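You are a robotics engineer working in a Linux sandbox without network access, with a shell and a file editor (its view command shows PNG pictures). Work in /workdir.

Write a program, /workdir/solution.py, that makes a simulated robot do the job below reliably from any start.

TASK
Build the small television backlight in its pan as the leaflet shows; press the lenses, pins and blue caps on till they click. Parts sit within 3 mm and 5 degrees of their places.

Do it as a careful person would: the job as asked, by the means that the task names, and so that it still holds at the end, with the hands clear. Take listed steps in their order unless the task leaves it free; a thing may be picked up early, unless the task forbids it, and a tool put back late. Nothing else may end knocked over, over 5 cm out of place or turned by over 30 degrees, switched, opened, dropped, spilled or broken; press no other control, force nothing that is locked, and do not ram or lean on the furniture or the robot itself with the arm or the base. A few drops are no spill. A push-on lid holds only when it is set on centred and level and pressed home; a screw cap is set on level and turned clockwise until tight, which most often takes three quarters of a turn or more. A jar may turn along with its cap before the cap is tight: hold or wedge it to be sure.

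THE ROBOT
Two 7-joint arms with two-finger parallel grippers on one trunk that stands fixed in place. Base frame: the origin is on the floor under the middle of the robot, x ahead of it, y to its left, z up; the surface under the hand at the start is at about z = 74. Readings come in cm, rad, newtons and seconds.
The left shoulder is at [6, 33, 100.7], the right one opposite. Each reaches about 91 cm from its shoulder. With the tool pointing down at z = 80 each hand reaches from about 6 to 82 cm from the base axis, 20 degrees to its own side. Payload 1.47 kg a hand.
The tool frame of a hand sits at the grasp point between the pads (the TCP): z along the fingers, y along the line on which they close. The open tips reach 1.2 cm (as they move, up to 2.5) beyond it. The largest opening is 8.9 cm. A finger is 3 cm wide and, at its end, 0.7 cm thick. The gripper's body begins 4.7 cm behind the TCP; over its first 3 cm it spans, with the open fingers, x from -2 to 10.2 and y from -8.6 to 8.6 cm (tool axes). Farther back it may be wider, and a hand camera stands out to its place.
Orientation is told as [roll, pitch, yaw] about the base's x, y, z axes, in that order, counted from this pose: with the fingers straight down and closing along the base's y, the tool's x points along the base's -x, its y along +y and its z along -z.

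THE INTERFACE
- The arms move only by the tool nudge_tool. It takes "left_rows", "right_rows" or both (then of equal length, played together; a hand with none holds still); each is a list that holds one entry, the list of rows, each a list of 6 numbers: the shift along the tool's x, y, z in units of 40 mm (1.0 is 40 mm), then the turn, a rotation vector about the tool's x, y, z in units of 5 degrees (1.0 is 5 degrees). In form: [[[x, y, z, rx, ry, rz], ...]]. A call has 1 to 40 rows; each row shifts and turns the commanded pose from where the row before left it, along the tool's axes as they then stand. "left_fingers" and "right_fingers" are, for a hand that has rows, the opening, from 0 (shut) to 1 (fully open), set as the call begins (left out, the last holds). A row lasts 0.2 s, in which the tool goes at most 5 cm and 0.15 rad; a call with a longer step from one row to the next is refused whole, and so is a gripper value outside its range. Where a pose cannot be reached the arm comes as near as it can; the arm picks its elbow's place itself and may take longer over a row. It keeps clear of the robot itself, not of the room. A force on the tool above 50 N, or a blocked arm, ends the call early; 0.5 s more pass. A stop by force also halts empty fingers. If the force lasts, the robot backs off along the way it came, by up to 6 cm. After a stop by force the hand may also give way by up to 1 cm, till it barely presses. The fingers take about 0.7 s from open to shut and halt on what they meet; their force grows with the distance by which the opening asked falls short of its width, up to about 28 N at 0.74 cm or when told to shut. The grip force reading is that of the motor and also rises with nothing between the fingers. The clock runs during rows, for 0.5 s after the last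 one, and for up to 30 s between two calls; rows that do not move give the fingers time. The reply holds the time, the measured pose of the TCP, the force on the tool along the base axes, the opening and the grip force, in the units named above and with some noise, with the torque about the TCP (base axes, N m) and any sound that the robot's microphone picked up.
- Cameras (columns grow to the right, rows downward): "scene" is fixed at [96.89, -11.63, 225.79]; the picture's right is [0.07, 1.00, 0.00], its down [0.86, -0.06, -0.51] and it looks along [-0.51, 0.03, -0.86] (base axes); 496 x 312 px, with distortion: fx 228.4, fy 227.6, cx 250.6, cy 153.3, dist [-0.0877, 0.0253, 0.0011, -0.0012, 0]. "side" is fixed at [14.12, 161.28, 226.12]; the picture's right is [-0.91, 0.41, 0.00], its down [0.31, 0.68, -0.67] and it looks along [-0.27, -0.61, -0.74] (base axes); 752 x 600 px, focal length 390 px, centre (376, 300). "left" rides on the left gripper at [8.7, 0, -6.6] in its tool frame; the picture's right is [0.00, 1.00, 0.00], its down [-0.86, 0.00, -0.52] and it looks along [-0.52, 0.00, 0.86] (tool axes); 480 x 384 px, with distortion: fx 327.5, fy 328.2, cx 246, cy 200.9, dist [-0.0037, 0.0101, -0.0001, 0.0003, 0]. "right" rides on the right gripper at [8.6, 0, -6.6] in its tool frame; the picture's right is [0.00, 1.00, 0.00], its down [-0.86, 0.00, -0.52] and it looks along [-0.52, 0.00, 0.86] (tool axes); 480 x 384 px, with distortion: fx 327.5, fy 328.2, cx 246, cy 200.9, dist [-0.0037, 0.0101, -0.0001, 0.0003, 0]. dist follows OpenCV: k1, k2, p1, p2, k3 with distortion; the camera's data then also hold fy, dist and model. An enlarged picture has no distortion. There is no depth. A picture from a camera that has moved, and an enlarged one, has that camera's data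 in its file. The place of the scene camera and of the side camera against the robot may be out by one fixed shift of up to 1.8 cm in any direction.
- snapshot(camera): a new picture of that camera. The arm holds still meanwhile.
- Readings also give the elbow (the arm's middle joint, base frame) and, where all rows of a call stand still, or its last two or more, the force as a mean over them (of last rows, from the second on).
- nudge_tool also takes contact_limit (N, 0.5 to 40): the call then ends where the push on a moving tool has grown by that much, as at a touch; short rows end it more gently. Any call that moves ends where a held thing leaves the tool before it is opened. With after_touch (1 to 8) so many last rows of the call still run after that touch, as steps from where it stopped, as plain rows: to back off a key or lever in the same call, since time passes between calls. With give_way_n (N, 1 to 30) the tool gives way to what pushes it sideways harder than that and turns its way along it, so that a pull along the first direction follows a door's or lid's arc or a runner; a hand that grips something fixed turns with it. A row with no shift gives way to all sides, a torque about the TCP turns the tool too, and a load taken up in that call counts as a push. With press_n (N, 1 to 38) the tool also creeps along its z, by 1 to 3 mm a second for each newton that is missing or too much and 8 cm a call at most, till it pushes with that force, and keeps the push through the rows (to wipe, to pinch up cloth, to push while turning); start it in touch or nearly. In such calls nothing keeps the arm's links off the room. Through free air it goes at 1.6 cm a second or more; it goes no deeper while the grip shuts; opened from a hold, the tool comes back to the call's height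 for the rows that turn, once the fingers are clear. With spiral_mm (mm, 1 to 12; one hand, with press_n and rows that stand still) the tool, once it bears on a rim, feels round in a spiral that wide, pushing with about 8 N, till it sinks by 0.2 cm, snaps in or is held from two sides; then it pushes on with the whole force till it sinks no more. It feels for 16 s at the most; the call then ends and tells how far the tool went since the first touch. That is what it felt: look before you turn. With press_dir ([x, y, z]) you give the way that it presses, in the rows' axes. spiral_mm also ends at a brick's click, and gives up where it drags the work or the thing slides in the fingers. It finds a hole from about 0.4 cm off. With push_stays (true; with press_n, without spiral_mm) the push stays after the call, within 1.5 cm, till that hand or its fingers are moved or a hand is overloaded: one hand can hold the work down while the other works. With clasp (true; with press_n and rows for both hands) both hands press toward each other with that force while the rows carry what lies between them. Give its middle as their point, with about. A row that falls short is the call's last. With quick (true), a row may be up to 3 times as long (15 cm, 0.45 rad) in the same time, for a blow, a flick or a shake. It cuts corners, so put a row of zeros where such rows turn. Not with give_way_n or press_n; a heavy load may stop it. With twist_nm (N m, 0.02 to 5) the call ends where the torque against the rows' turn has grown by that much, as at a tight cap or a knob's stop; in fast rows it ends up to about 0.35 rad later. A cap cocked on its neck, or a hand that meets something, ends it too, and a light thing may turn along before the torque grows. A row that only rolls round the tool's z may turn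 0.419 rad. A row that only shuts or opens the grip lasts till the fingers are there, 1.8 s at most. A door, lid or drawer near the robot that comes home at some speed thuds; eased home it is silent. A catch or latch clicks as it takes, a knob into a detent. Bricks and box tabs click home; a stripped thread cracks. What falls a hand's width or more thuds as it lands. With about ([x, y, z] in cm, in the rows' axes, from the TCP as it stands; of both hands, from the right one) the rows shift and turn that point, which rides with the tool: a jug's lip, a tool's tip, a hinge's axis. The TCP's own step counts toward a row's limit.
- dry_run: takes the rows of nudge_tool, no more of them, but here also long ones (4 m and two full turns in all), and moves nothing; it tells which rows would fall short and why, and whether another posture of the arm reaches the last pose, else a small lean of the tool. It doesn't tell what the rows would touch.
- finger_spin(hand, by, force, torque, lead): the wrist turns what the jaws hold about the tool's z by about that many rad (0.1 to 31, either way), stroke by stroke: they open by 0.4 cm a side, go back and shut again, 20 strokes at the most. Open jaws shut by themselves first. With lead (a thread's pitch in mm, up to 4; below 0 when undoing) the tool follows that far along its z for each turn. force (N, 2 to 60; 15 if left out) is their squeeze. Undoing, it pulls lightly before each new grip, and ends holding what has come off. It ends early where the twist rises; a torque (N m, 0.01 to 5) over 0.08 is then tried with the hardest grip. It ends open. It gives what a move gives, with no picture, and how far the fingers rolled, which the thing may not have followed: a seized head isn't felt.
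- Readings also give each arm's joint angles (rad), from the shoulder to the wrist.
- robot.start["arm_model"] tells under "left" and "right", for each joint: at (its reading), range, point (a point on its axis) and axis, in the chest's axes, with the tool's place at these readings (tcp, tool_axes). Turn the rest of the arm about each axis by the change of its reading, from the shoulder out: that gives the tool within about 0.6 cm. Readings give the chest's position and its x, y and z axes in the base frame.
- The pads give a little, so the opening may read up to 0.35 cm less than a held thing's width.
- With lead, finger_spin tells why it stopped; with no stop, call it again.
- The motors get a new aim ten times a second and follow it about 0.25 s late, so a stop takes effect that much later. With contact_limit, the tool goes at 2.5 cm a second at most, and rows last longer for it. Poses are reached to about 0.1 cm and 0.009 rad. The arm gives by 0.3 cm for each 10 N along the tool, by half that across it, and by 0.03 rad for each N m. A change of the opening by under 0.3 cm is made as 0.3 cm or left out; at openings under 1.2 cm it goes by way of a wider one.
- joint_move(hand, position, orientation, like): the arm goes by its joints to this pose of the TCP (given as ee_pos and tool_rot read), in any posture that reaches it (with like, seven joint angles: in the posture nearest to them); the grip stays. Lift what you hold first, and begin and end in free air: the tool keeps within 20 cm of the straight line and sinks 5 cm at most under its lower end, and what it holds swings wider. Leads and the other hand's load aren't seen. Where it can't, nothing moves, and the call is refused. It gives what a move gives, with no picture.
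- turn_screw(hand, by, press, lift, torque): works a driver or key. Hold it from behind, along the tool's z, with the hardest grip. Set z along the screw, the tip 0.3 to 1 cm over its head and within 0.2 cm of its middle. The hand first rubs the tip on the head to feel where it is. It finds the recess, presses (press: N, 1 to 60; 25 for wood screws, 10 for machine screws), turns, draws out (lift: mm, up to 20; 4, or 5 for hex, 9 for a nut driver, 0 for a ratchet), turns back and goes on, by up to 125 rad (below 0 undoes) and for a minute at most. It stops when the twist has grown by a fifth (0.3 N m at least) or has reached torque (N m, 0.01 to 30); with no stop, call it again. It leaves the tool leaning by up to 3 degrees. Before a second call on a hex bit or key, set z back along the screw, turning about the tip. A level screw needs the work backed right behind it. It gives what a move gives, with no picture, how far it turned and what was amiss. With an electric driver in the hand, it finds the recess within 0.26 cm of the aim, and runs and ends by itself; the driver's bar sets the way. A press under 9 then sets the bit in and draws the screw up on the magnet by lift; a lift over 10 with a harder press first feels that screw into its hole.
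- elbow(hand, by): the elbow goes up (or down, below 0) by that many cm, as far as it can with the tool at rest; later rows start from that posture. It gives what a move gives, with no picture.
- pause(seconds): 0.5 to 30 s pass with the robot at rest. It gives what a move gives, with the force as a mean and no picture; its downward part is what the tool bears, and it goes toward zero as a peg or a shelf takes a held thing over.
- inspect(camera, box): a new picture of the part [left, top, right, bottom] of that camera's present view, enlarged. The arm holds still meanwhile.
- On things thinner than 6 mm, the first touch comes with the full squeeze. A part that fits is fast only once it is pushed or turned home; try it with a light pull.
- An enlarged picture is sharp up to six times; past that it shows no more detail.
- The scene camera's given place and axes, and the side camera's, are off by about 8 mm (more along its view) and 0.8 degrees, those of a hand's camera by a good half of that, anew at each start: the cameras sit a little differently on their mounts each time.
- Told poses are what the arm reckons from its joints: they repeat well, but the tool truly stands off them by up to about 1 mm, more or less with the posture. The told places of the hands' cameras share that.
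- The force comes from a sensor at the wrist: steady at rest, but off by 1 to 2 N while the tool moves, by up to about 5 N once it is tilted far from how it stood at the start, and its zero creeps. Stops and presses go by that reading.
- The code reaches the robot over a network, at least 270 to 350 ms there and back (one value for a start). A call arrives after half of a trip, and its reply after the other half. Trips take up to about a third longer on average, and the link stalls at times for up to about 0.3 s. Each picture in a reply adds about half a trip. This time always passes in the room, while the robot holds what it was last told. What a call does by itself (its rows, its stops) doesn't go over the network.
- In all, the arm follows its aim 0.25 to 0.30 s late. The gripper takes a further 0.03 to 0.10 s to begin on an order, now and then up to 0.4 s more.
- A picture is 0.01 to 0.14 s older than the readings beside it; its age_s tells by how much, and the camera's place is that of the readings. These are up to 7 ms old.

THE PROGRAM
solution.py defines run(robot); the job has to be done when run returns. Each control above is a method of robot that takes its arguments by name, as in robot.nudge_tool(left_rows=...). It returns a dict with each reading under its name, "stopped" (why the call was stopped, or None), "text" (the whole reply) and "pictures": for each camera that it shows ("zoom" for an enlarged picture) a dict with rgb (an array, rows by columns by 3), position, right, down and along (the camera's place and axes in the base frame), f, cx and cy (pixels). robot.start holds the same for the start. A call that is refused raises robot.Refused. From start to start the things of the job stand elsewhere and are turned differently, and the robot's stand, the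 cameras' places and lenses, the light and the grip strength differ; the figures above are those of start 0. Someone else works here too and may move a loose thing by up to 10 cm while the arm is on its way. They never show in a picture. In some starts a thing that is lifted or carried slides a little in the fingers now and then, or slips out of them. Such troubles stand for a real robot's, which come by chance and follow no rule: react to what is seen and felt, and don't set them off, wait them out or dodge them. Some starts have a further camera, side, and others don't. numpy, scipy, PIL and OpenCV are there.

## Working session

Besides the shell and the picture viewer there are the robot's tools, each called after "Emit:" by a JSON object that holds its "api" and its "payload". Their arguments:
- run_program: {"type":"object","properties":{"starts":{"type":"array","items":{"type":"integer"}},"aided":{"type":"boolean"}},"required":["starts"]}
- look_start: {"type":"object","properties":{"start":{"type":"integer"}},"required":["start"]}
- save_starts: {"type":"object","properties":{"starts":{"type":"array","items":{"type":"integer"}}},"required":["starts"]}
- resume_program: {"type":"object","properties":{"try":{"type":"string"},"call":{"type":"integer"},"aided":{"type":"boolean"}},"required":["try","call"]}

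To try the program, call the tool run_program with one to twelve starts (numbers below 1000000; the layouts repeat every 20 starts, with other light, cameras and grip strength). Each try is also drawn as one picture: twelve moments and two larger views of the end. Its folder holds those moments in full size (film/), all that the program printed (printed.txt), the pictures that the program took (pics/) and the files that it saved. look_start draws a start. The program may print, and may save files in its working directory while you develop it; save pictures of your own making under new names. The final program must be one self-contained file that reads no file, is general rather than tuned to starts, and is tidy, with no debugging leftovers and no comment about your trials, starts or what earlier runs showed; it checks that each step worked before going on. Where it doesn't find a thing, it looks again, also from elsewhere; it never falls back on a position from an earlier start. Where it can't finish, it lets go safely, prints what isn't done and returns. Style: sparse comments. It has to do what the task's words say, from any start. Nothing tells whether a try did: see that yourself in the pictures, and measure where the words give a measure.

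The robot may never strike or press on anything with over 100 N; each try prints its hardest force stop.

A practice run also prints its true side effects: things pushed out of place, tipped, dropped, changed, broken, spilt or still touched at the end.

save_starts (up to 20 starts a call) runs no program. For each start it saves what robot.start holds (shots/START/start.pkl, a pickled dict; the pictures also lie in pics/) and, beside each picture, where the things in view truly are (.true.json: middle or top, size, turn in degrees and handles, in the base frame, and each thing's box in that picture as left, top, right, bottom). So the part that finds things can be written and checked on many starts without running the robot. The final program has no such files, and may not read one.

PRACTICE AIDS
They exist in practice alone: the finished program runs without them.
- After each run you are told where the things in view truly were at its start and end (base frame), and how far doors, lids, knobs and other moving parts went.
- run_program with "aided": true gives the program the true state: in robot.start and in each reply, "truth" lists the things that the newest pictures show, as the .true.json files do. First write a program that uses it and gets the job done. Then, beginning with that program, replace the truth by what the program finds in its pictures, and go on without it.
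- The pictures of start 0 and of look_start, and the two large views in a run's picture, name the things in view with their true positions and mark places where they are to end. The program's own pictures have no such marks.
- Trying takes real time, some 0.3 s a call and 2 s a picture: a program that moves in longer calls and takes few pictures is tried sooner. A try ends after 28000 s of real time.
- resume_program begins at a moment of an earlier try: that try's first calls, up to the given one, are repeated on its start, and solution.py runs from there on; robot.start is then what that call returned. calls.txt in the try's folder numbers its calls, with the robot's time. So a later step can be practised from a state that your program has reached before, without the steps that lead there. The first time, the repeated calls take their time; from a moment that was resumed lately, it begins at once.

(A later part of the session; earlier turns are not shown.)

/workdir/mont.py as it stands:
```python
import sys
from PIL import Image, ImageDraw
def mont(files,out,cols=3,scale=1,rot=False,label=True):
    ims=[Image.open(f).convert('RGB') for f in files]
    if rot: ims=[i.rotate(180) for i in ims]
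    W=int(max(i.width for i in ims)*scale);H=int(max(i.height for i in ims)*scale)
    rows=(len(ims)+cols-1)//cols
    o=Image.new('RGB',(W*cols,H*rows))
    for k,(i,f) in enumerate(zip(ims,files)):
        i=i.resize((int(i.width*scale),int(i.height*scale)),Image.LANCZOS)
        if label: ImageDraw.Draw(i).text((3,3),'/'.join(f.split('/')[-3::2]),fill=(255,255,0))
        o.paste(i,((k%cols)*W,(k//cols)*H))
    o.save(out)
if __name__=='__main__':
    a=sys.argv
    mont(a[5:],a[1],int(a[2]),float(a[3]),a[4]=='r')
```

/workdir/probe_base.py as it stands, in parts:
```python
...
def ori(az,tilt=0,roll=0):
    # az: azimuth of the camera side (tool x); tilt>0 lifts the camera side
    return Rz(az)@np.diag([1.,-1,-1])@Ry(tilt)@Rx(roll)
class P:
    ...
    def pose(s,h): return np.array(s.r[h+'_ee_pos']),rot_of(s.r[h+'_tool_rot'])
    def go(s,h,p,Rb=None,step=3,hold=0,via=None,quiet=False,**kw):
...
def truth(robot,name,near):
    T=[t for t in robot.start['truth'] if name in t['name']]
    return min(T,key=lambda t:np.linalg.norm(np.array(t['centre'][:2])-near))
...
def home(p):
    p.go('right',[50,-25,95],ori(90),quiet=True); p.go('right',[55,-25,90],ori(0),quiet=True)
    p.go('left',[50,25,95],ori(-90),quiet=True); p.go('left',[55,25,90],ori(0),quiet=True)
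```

```bash
cd /workdir; cat probe_base.py > solution.py; cat >> solution.py <<'EOF'
def run(robot):
    p=P(robot); home(p); h='right'
    t=truth(robot,'strip',[57,-34])
    for press,w,tilt,off in ((0,1.2,5,0),(0,1.2,10,0),(0,1.2,15,0),(0,0,15,0),(0,1.2,20,0),(0,0,20,2),(0,1.2,30,0),(0,0,30,2),(0,1.2,45,0),(0,0,45,0),(-3,1.2,30,0),(0,1.2,-15,0),(0,1.2,20,3),(0,1.5,20,2)):
        c=np.array(t['centre']); c[2]=74; R=ori(t['yaw']+90,tilt)
        a=np.radians(t['yaw']+90)
        g=c+off*np.array([np.cos(a),np.sin(a),0])-R@np.array([-1.5*np.sign(tilt),0,2.55])
        p.go(h,g+[0,0,.6],R,w=2.4,hold=3,quiet=True)
        p.go(h,g-[0,0,.5],step=.08,contact_limit=2,quiet=True)
        q=p.pose(h)[0]
        if press: p.go(h,q-[0,0,.03*press],step=.1,hold=3,quiet=True)
        r=p.go(h,p.cmd[h][0],w=w,hold=5,quiet=True)
        s=f"== {press,w,tilt,off} touch {q[2]-g[2]:.2f} dz {p.pose(h)[0][2]-q[2]:.2f} w {r['right_grip_width']} {r['right_grasp_force']}"
        p.go(h,q+[0,0,2],step=.5,hold=10,quiet=True)
        r=robot.inspect(camera=h,box=[190,170,300,258])
        t=min([x for x in r['truth'] if 'strip' in x['name']],key=lambda x:np.linalg.norm(np.array(x['centre'][:2])-c[:2])); print(s,t['centre'],t['yaw'],t['tilt'])
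        p.go(h,q+[0,0,.1],step=.5,contact_limit=3,quiet=True)
        p.go(h,p.cmd[h][0],w=2.4,hold=5,quiet=True)
        t['centre'][2]=74.2
EOF
```

```text
(no output)
```

Emit:
{"api": "run_program", "payload": {"starts": [5], "aided": true}}

```text
start 5: the program ran to its end; ended at 239 s after 103 calls; force stops 0; side effects: none; picture: runs/008_start5/film.png
truly, at the start (base frame, cm): small backlight pan middle [71.8, -12.1, 76.3], turned -98.0 degrees; short light strip middle [57.1, -34.1, 74.2], turned -9.0 degrees; short light strip middle [47.5, -32.5, 74.2], turned 179.0 degrees; short light strip middle [70.4, 13.5, 75.4], turned -79.0 degrees; small white reflector middle [73.5, 17.4, 74.9], turned -85.0 degrees; small diffuser middle [74.5, -42.9, 76.1], turned -86.0 degrees; black panel frame middle [55.8, -38.2, 74.4], turned -92.0 degrees; round lens middle [53.6, 24.5, 75.8], turned -90.0 degrees; round lens middle [53.6, 20.5, 75.8], turned -90.0 degrees; round lens middle [53.6, 16.5, 75.8], turned -90.0 degrees; round lens middle [58.6, 24.5, 75.8], turned -90.0 degrees; round lens middle [58.6, 20.5, 75.8], turned -90.0 degrees; round lens middle [58.6, 16.5, 75.8], turned -90.0 degrees; support pin middle [50.0, 2.7, 74.5], turned 83.0 degrees; support pin middle [48.0, 25.0, 74.5], turned -129.0 degrees; blue push cap middle [63.8, 18.0, 74.6], turned 173.0 degrees
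truly, at the end (base frame, cm): small backlight pan middle [71.8, -12.1, 76.3], turned -98.0 degrees; short light strip middle [58.2, -34.1, 74.2], turned -11.0 degrees; short light strip middle [47.5, -32.5, 74.2], turned 179.0 degrees; short light strip middle [70.4, 13.5, 75.4], turned -79.0 degrees; small white reflector middle [73.5, 17.4, 74.9], turned -85.0 degrees; small diffuser middle [74.5, -42.9, 76.1], turned -86.0 degrees; black panel frame middle [55.8, -38.2, 74.4], turned -92.0 degrees; round lens middle [53.6, 24.5, 75.8], turned -90.0 degrees; round lens middle [53.6, 20.5, 75.8], turned -90.0 degrees; round lens middle [53.6, 16.5, 75.8], turned -90.0 degrees; round lens middle [58.6, 24.5, 75.8], turned -90.0 degrees; round lens middle [58.6, 20.5, 75.8], turned -90.0 degrees; round lens middle [58.6, 16.5, 75.8], turned -90.0 degrees; support pin middle [50.0, 2.7, 74.5], turned 83.0 degrees; support pin middle [48.0, 25.0, 74.5], turned -129.0 degrees; blue push cap middle [63.8, 18.0, 74.6], turned 173.0 degrees
== (0, 1.2, 5, 0) touch -0.11 dz 0.14 w 1.15 0.1 [57.3, -34.1, 74.2] -9.0 0
== (0, 1.2, 10, 0) touch -0.08 dz 0.01 w 1.76 11.1 [57.3, -34.1, 76.2] -9.0 0
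== (0, 1.2, 15, 0) touch -0.09 dz 0.01 w 1.76 11.4 [57.3, -34.1, 76.1] -9.0 0
== (0, 0, 15, 0) touch -0.09 dz 0.01 w 1.76 23.9 [57.4, -34.1, 76.2] -9.0 0
== (0, 1.2, 20, 0) touch -0.11 dz 0.01 w 1.76 10.8 [57.4, -34.1, 76.1] -9.0 0
== (0, 0, 20, 2) touch -0.10 dz 0.00 w 1.76 23.9 [57.4, -34.1, 76.1] -9.0 0
== (0, 1.2, 30, 0) touch -0.09 dz 0.02 w 1.76 10.6 [57.5, -34.1, 76.2] -9.0 1
== (0, 0, 30, 2) touch -0.09 dz 0.01 w 1.76 24.4 [57.6, -34.0, 76.1] -10.0 0
== (0, 1.2, 45, 0) touch -0.06 dz 0.01 w 1.81 11.0 [57.7, -34.1, 76.1] -10.0 0
== (0, 0, 45, 0) touch -0.10 dz 0.01 w 1.81 24.6 [57.8, -34.1, 76.1] -10.0 1
== (-3, 1.2, 30, 0) touch -0.09 dz 0.14 w 1.15 0.2 [58.1, -34.1, 74.2] -10.0 0
== (0, 1.2, -15, 0) touch -0.08 dz 0.02 w 1.72 11.6 [58.1, -34.1, 76.2] -10.0 0
== (0, 1.2, 20, 3) touch -0.10 dz 0.01 w 1.76 12.1 [58.2, -34.1, 76.2] -10.0 0
== (0, 1.5, 20, 2) touch -0.10 dz 0.01 w 1.76 5.2 [58.2, -34.2, 76.2] -11.0 0
```

```bash
cd /workdir; df -h . | tail -1
cat probe_base.py > solution.py; cat >> solution.py <<'EOF'
def run(robot):
    p=P(robot); home(p); T={}; log=[]
    def rec(tag,h,r):
        pic=list(r['pictures'].values())[0]
        log.append(dict(tag=tag,h=h,w=r[h+'_grip_width'],pos=r[h+'_ee_pos'],rot=r[h+'_tool_rot'],q=r[h+'_joint angles'],pic={k:v for k,v in pic.items() if k!='rgb'}))
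        for t in r['truth']: T[(t['name'],tuple(t['centre']))]=t
    for t in robot.start['truth']: T[(t['name'],tuple(t['centre']))]=t
    for h,pts in (('left',[(48,28,31),(64,28,40),(62,8,40),(48,8,31)]),('right',[(48,-52,31),(63,-52,40),(64,-30,40),(48,-30,31),(48,-8,31),(62,-8,40)])):
        for x,y,t in pts:
            p.go(h,[x,y,96],ori(0,t),quiet=True,hold=1); rec('survey',h,robot.snapshot(camera=h))
        if h=='left': p.go(h,[52,28,92],quiet=True)
    pan=truth(robot,'pan',[70,-10]); c=np.array(pan['centre']); c[2]=75
    h='right'
    for az,t,d in ((0,31,10),(70,20,12),(120,0,14),(0,10,8),(-70,20,12),(0,50,12)):
        R=ori(az,t); cam=c-R@np.array([-.516,0,.857])*(d+10)-R@np.array([-.857,0,-.516])*(-2)
        p.go(h,cam-R@np.array([8.6,0,-6.6]),R,hold=2,quiet=True); rec('pan',h,robot.snapshot(camera=h))
    for h,pos in (('right',[58,c[1],86]),('left',[55,c[1]+28,86])):
        for w in (8.9,4.5,0):
            p.go(h,pos,ori(0,40),w=w,hold=7,quiet=True); rec('finger',h,robot.inspect(camera=h,box=[0,0,480,384] if w>5 else [100,150,392,384]))
    pickle.dump(dict(log=log,truth=list(T.values()),start={c:{k:v for k,v in q.items() if k!='rgb'} for c,q in robot.start['pictures'].items()}),open('log.pkl','wb'))
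EOF
```

```text
/dev/vda        252G  1.5G   80G   2% /
```

Emit:
{"api": "run_program", "payload": {"starts": [20,21], "aided": true}}

```text
start 20: the program crashed; ended at 19 s after 6 calls; force stops 0; side effects: none; picture: runs/009_start20/film.png
truly, at the start (base frame, cm): small backlight pan middle [70.3, -17.2, 76.3], turned -91.0 degrees; short light strip middle [48.6, -25.0, 75.7], turned 49.0 degrees; short light strip middle [47.3, -43.3, 74.8], turned 4.0 degrees; short light strip middle [74.6, 8.6, 74.3], turned 54.0 degrees; small white reflector middle [73.3, 12.9, 74.9], turned -82.0 degrees; small diffuser middle [74.6, -45.0, 76.1], turned -91.0 degrees; black panel frame middle [55.2, -44.0, 74.4], turned -93.0 degrees; round lens middle [53.6, 19.5, 75.8], turned -90.0 degrees; round lens middle [53.6, 15.5, 75.8], turned -90.0 degrees; round lens middle [53.6, 11.5, 75.8], turned -90.0 degrees; round lens middle [58.6, 19.5, 75.8], turned -90.0 degrees; round lens middle [58.6, 15.5, 75.8], turned -90.0 degrees; round lens middle [58.6, 11.5, 75.8], turned -90.0 degrees; support pin middle [76.8, -1.2, 74.5], turned -139.0 degrees; support pin middle [69.2, -1.2, 74.5], turned 14.0 degrees; blue push cap middle [52.4, -5.8, 74.6], turned -142.0 degrees
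truly, at the end (base frame, cm): small backlight pan middle [70.3, -17.2, 76.3], turned -91.0 degrees; short light strip middle [48.6, -25.0, 75.7], turned 49.0 degrees; short light strip middle [47.3, -43.3, 74.8], turned 4.0 degrees; short light strip middle [74.6, 8.6, 74.3], turned 54.0 degrees; small white reflector middle [73.3, 12.9, 74.9], turned -82.0 degrees; small diffuser middle [74.6, -45.0, 76.1], turned -91.0 degrees; black panel frame middle [55.2, -44.0, 74.4], turned -93.0 degrees; round lens middle [53.6, 19.5, 75.8], turned -90.0 degrees; round lens middle [53.6, 15.5, 75.8], turned -90.0 degrees; round lens middle [53.6, 11.5, 75.8], turned -90.0 degrees; round lens middle [58.6, 19.5, 75.8], turned -90.0 degrees; round lens middle [58.6, 15.5, 75.8], turned -90.0 degrees; round lens middle [58.6, 11.5, 75.8], turned -90.0 degrees; blue push cap middle [52.4, -5.8, 74.6], turned -142.0 degrees; blue push cap middle [48.1, -3.4, 74.6], turned -14.0 degrees; strip rest middle [54.0, -18.7, 74.8], turned -98.0 degrees
Traceback (most recent call last):
  File "solution.py", line 62, in run
    p.go(h,[x,y,96],ori(0,t),quiet=True,hold=1); rec('survey',h,robot.snapshot(camera=h))
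                                                 ~~~^^^^^^^^^^^^^^^^^^^^^^^^^^^^^^^^^^^^^
  File "solution.py", line 57, in rec
    log.append(dict(tag=tag,h=h,w=r[h+'_grip_width'],pos=r[h+'_ee_pos'],rot=r[h+'_tool_rot'],q=r[h+'_joint angles'],pic={k:v for k,v in pic.items() if k!='rgb'}))
                                  ~^^^^^^^^^^^^^^^^^
KeyError: 'left_grip_width'

start 21: the program crashed; ended at 19 s after 6 calls; force stops 0; side effects: none; picture: runs/009_start21/film.png
truly, at the start (base frame, cm): small backlight pan middle [69.3, -16.1, 76.3], turned 90.0 degrees; short light strip middle [72.3, 14.9, 75.2], turned -35.0 degrees; short light strip middle [61.0, 9.1, 75.5], turned 152.0 degrees; short light strip middle [49.5, -19.4, 75.8], turned -33.0 degrees; small white reflector middle [69.0, 13.1, 74.9], turned 179.0 degrees; small diffuser middle [73.1, -48.8, 76.1], turned -84.0 degrees; black panel frame middle [54.7, -47.7, 74.4], turned -94.0 degrees; round lens middle [48.6, 19.5, 75.8], turned -90.0 degrees; round lens middle [48.6, 15.5, 75.8], turned -90.0 degrees; round lens middle [48.6, 11.5, 75.8], turned -90.0 degrees; round lens middle [53.6, 19.5, 75.8], turned -90.0 degrees; round lens middle [53.6, 15.5, 75.8], turned -90.0 degrees; round lens middle [53.6, 11.5, 75.8], turned -90.0 degrees; support pin middle [59.9, -1.0, 74.5], turned -132.0 degrees; support pin middle [59.3, 21.5, 74.5], turned 159.0 degrees; blue push cap middle [43.4, 22.6, 74.6], turned 40.0 degrees
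truly, at the end (base frame, cm): small backlight pan middle [69.3, -16.1, 76.3], turned 90.0 degrees; short light strip middle [72.3, 14.9, 75.2], turned -35.0 degrees; short light strip middle [61.0, 9.1, 75.5], turned 152.0 degrees; short light strip middle [49.5, -19.4, 75.8], turned -33.0 degrees; small white reflector middle [69.0, 13.1, 74.9], turned 179.0 degrees; small diffuser middle [73.1, -48.8, 76.1], turned -84.0 degrees; black panel frame middle [54.7, -47.7, 74.4], turned -94.0 degrees; round lens middle [48.6, 19.5, 75.8], turned -90.0 degrees; round lens middle [48.6, 15.5, 75.8], turned -90.0 degrees; round lens middle [48.6, 11.5, 75.8], turned -90.0 degrees; round lens middle [53.6, 19.5, 75.8], turned -90.0 degrees; round lens middle [53.6, 15.5, 75.8], turned -90.0 degrees; round lens middle [53.6, 11.5, 75.8], turned -90.0 degrees; support pin middle [59.3, 21.5, 74.5], turned 159.0 degrees; blue push cap middle [44.1, -6.6, 74.6], turned 28.0 degrees; blue push cap middle [43.4, 22.6, 74.6], turned 40.0 degrees
Traceback (most recent call last):
  File "solution.py", line 62, in run
    p.go(h,[x,y,96],ori(0,t),quiet=True,hold=1); rec('survey',h,robot.snapshot(camera=h))
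                                                 ~~~^^^^^^^^^^^^^^^^^^^^^^^^^^^^^^^^^^^^^
  File "solution.py", line 57, in rec
    log.append(dict(tag=tag,h=h,w=r[h+'_grip_width'],pos=r[h+'_ee_pos'],rot=r[h+'_tool_rot'],q=r[h+'_joint angles'],pic={k:v for k,v in pic.items() if k!='rgb'}))
                                  ~^^^^^^^^^^^^^^^^^
KeyError: 'left_grip_width'
```

```bash
cd /workdir; D=$(ls -d runs/* | tail -1); ls $D; F=($(ls $D/pics/*.png | grep -v 000_)); python3 mont.py pics/m.png 5 0.7 n ${F[@]}
```

```text
calls.txt
film
film.png
pics
printed.txt
solution.py
```

View /workdir/pics/m.png

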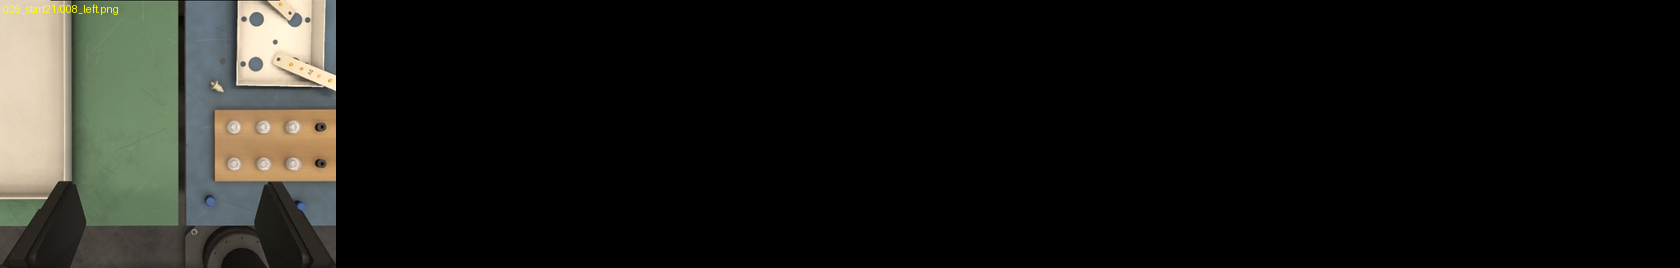

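```bash
cd /workdir; python3 - <<'EOF'
s=open('solution.py').read()
s=s.replace("w=r[h+'_grip_width'],pos=r[h+'_ee_pos'],rot=r[h+'_tool_rot'],q=r[h+'_joint angles']","w=p.r[h+'_grip_width'],pos=p.r[h+'_ee_pos'],rot=p.r[h+'_tool_rot'],q=p.r[h+'_joint angles']")
open('solution.py','w').write(s)
EOF
```

```text
(no output)
```

Emit:
{"api": "run_program", "payload": {"starts": [20,21,22,23], "aided": true}}

```text
start 20: the program ran to its end; ended at 92 s after 49 calls; force stops 0; side effects: none; picture: runs/010_start20/film.png
truly, at the start (base frame, cm): small backlight pan middle [70.3, -17.2, 76.3], turned -91.0 degrees; short light strip middle [48.6, -25.0, 75.7], turned 49.0 degrees; short light strip middle [47.3, -43.3, 74.8], turned 4.0 degrees; short light strip middle [74.6, 8.6, 74.3], turned 54.0 degrees; small white reflector middle [73.3, 12.9, 74.9], turned -82.0 degrees; small diffuser middle [74.6, -45.0, 76.1], turned -91.0 degrees; black panel frame middle [55.2, -44.0, 74.4], turned -93.0 degrees; round lens middle [53.6, 19.5, 75.8], turned -90.0 degrees; round lens middle [53.6, 15.5, 75.8], turned -90.0 degrees; round lens middle [53.6, 11.5, 75.8], turned -90.0 degrees; round lens middle [58.6, 19.5, 75.8], turned -90.0 degrees; round lens middle [58.6, 15.5, 75.8], turned -90.0 degrees; round lens middle [58.6, 11.5, 75.8], turned -90.0 degrees; support pin middle [76.8, -1.2, 74.5], turned -139.0 degrees; support pin middle [69.2, -1.2, 74.5], turned 14.0 degrees; blue push cap middle [52.4, -5.8, 74.6], turned -142.0 degrees
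truly, at the end (base frame, cm): small backlight pan middle [70.3, -17.2, 76.3], turned -91.0 degrees; short light strip middle [48.6, -25.0, 75.7], turned 49.0 degrees; short light strip middle [74.6, 8.6, 74.3], turned 54.0 degrees; small white reflector middle [73.3, 12.9, 74.9], turned -82.0 degrees; small diffuser middle [74.6, -45.0, 76.1], turned -91.0 degrees; black panel frame middle [55.2, -44.0, 74.4], turned -93.0 degrees; round lens middle [53.6, 19.5, 75.8], turned -90.0 degrees; round lens middle [53.6, 15.5, 75.8], turned -90.0 degrees; round lens middle [53.6, 11.5, 75.8], turned -90.0 degrees; round lens middle [58.6, 19.5, 75.8], turned -90.0 degrees; round lens middle [58.6, 15.5, 75.8], turned -90.0 degrees; round lens middle [58.6, 11.5, 75.8], turned -90.0 degrees; support pin middle [76.8, -1.2, 74.5], turned -139.0 degrees; support pin middle [69.2, -1.2, 74.5], turned 14.0 degrees; blue push cap middle [52.4, -5.8, 74.6], turned -142.0 degrees; blue push cap middle [48.1, -3.4, 74.6], turned -14.0 degrees

start 21: the program ran to its end; ended at 93 s after 49 calls; force stops 0; side effects: none; picture: runs/010_start21/film.png
truly, at the start (base frame, cm): small backlight pan middle [69.3, -16.1, 76.3], turned 90.0 degrees; short light strip middle [72.3, 14.9, 75.2], turned -35.0 degrees; short light strip middle [61.0, 9.1, 75.5], turned 152.0 degrees; short light strip middle [49.5, -19.4, 75.8], turned -33.0 degrees; small white reflector middle [69.0, 13.1, 74.9], turned 179.0 degrees; small diffuser middle [73.1, -48.8, 76.1], turned -84.0 degrees; black panel frame middle [54.7, -47.7, 74.4], turned -94.0 degrees; round lens middle [48.6, 19.5, 75.8], turned -90.0 degrees; round lens middle [48.6, 15.5, 75.8], turned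 -90.0 degrees; round lens middle [48.6, 11.5, 75.8], turned -90.0 degrees; round lens middle [53.6, 19.5, 75.8], turned -90.0 degrees; round lens middle [53.6, 15.5, 75.8], turned -90.0 degrees; round lens middle [53.6, 11.5, 75.8], turned -90.0 degrees; support pin middle [59.9, -1.0, 74.5], turned -132.0 degrees; support pin middle [59.3, 21.5, 74.5], turned 159.0 degrees; blue push cap middle [43.4, 22.6, 74.6], turned 40.0 degrees
truly, at the end (base frame, cm): small backlight pan middle [69.3, -16.1, 76.3], turned 90.0 degrees; short light strip middle [72.3, 14.9, 75.2], turned -35.0 degrees; short light strip middle [61.0, 9.1, 75.5], turned 152.0 degrees; short light strip middle [49.5, -19.4, 75.8], turned -33.0 degrees; small white reflector middle [69.0, 13.1, 74.9], turned 179.0 degrees; small diffuser middle [73.1, -48.8, 76.1], turned -84.0 degrees; black panel frame middle [54.7, -47.7, 74.4], turned -94.0 degrees; round lens middle [48.6, 19.5, 75.8], turned -90.0 degrees; round lens middle [48.6, 15.5, 75.8], turned -90.0 degrees; round lens middle [48.6, 11.5, 75.8], turned -90.0 degrees; round lens middle [53.6, 19.5, 75.8], turned -90.0 degrees; round lens middle [53.6, 15.5, 75.8], turned -90.0 degrees; round lens middle [53.6, 11.5, 75.8], turned -90.0 degrees; support pin middle [59.9, -1.0, 74.5], turned -132.0 degrees; support pin middle [59.3, 21.5, 74.5], turned 159.0 degrees; blue push cap middle [59.7, -17.1, 74.6], turned 7.0 degrees

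start 22: the program ran to its end; ended at 81 s after 49 calls; force stops 0; side effects: none; picture: runs/010_start22/film.png
truly, at the start (base frame, cm): small backlight pan middle [70.1, -6.0, 76.3], turned -90.0 degrees; short light strip middle [54.2, -15.1, 75.0], turned 32.0 degrees; short light strip middle [80.0, -9.1, 74.2], turned -176.0 degrees; short light strip middle [53.3, -35.3, 74.8], turned 91.0 degrees; small white reflector middle [76.6, 32.4, 74.9], turned 87.0 degrees; small diffuser middle [77.9, -37.3, 76.1], turned -83.0 degrees; black panel frame middle [56.5, -36.4, 74.4], turned -93.0 degrees; round lens middle [53.6, 29.5, 75.8], turned -90.0 degrees; round lens middle [53.6, 25.5, 75.8], turned -90.0 degrees; round lens middle [53.6, 21.5, 75.8], turned -90.0 degrees; round lens middle [58.6, 29.5, 75.8], turned -90.0 degrees; round lens middle [58.6, 25.5, 75.8], turned -90.0 degrees; round lens middle [58.6, 21.5, 75.8], turned -90.0 degrees; support pin middle [47.0, 1.2, 74.5], turned 104.0 degrees; blue push cap middle [78.4, 10.2, 74.6], turned -131.0 degrees; blue push cap middle [48.6, 18.2, 74.6], turned 135.0 degrees
truly, at the end (base frame, cm): small backlight pan middle [70.1, -6.0, 76.3], turned -90.0 degrees; short light strip middle [54.2, -15.1, 75.0], turned 32.0 degrees; short light strip middle [80.0, -9.1, 74.2], turned -176.0 degrees; short light strip middle [53.3, -35.3, 74.8], turned 91.0 degrees; small white reflector middle [76.6, 32.4, 74.9], turned 87.0 degrees; small diffuser middle [77.9, -37.3, 76.1], turned -83.0 degrees; black panel frame middle [56.5, -36.4, 74.4], turned -93.0 degrees; round lens middle [53.6, 29.5, 75.8], turned -90.0 degrees; round lens middle [53.6, 25.5, 75.8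], turned -90.0 degrees; round lens middle [53.6, 21.5, 75.8], turned -90.0 degrees; round lens middle [58.6, 29.5, 75.8], turned -90.0 degrees; round lens middle [58.6, 25.5, 75.8], turned -90.0 degrees; round lens middle [58.6, 21.5, 75.8], turned -90.0 degrees; blue push cap middle [78.4, 10.2, 74.6], turned -131.0 degrees; strip rest middle [54.1, -11.7, 74.8], turned -90.0 degrees; peg board middle [56.1, 19.5, 74.8], turned -90.0 degrees

start 23: the program ran to its end; ended at 91 s after 49 calls; force stops 0; side effects: none; picture: runs/010_start23/film.png
truly, at the start (base frame, cm): small backlight pan middle [71.7, -7.8, 76.3], turned -90.0 degrees; short light strip middle [53.6, -8.9, 75.6], turned -109.0 degrees; short light strip middle [57.8, -36.1, 74.2], turned -6.0 degrees; short light strip middle [60.2, -29.3, 74.2], turned -127.0 degrees; small white reflector middle [69.8, 17.1, 74.9], turned -98.0 degrees; small diffuser middle [80.7, -38.1, 76.1], turned -74.0 degrees; black panel frame middle [56.0, -38.0, 74.6], turned 98.0 degrees; round lens middle [53.6, 29.5, 75.8], turned -90.0 degrees; round lens middle [53.6, 25.5, 75.8], turned -90.0 degrees; round lens middle [53.6, 21.5, 75.8], turned -90.0 degrees; round lens middle [58.6, 29.5, 75.8], turned -90.0 degrees; round lens middle [58.6, 25.5, 75.8], turned -90.0 degrees; round lens middle [58.6, 21.5, 75.8], turned -90.0 degrees; support pin middle [48.6, 36.6, 73.5], turned 146.0 degrees; support pin middle [50.1, 13.8, 74.8], turned 131.0 degrees; blue push cap middle [64.7, 30.8, 74.6], turned 180.0 degrees
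truly, at the end (base frame, cm): small backlight pan middle [71.7, -7.8, 76.3], turned -90.0 degrees; short light strip middle [53.6, -8.9, 75.6], turned -109.0 degrees; short light strip middle [57.8, -36.1, 74.2], turned -6.0 degrees; short light strip middle [60.2, -29.3, 74.2], turned -127.0 degrees; small white reflector middle [69.8, 17.1, 74.9], turned -98.0 degrees; small diffuser middle [80.7, -38.1, 76.1], turned -74.0 degrees; black panel frame middle [56.0, -38.0, 74.6], turned 98.0 degrees; round lens middle [53.6, 29.5, 75.8], turned -90.0 degrees; round lens middle [53.6, 25.5, 75.8], turned -90.0 degrees; round lens middle [53.6, 21.5, 75.8], turned -90.0 degrees; round lens middle [58.6, 29.5, 75.8], turned -90.0 degrees; round lens middle [58.6, 25.5, 75.8], turned -90.0 degrees; round lens middle [58.6, 21.5, 75.8], turned -90.0 degrees; support pin middle [50.1, 13.8, 74.8], turned 131.0 degrees; blue push cap middle [64.7, 30.8, 74.6], turned 180.0 degrees; blue push cap middle [57.7, -17.4, 74.6], turned -2.0 degrees
```

```bash
cd /workdir; D=$(ls -d runs/* | tail -1); ls $D; F=($(ls $D/pics/*.png | grep -v 000_)); python3 mont.py pics/m.png 5 0.7 n ${F[@]}
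```

```text
calls.txt
film
film.png
log.pkl
pics
printed.txt
solution.py
```

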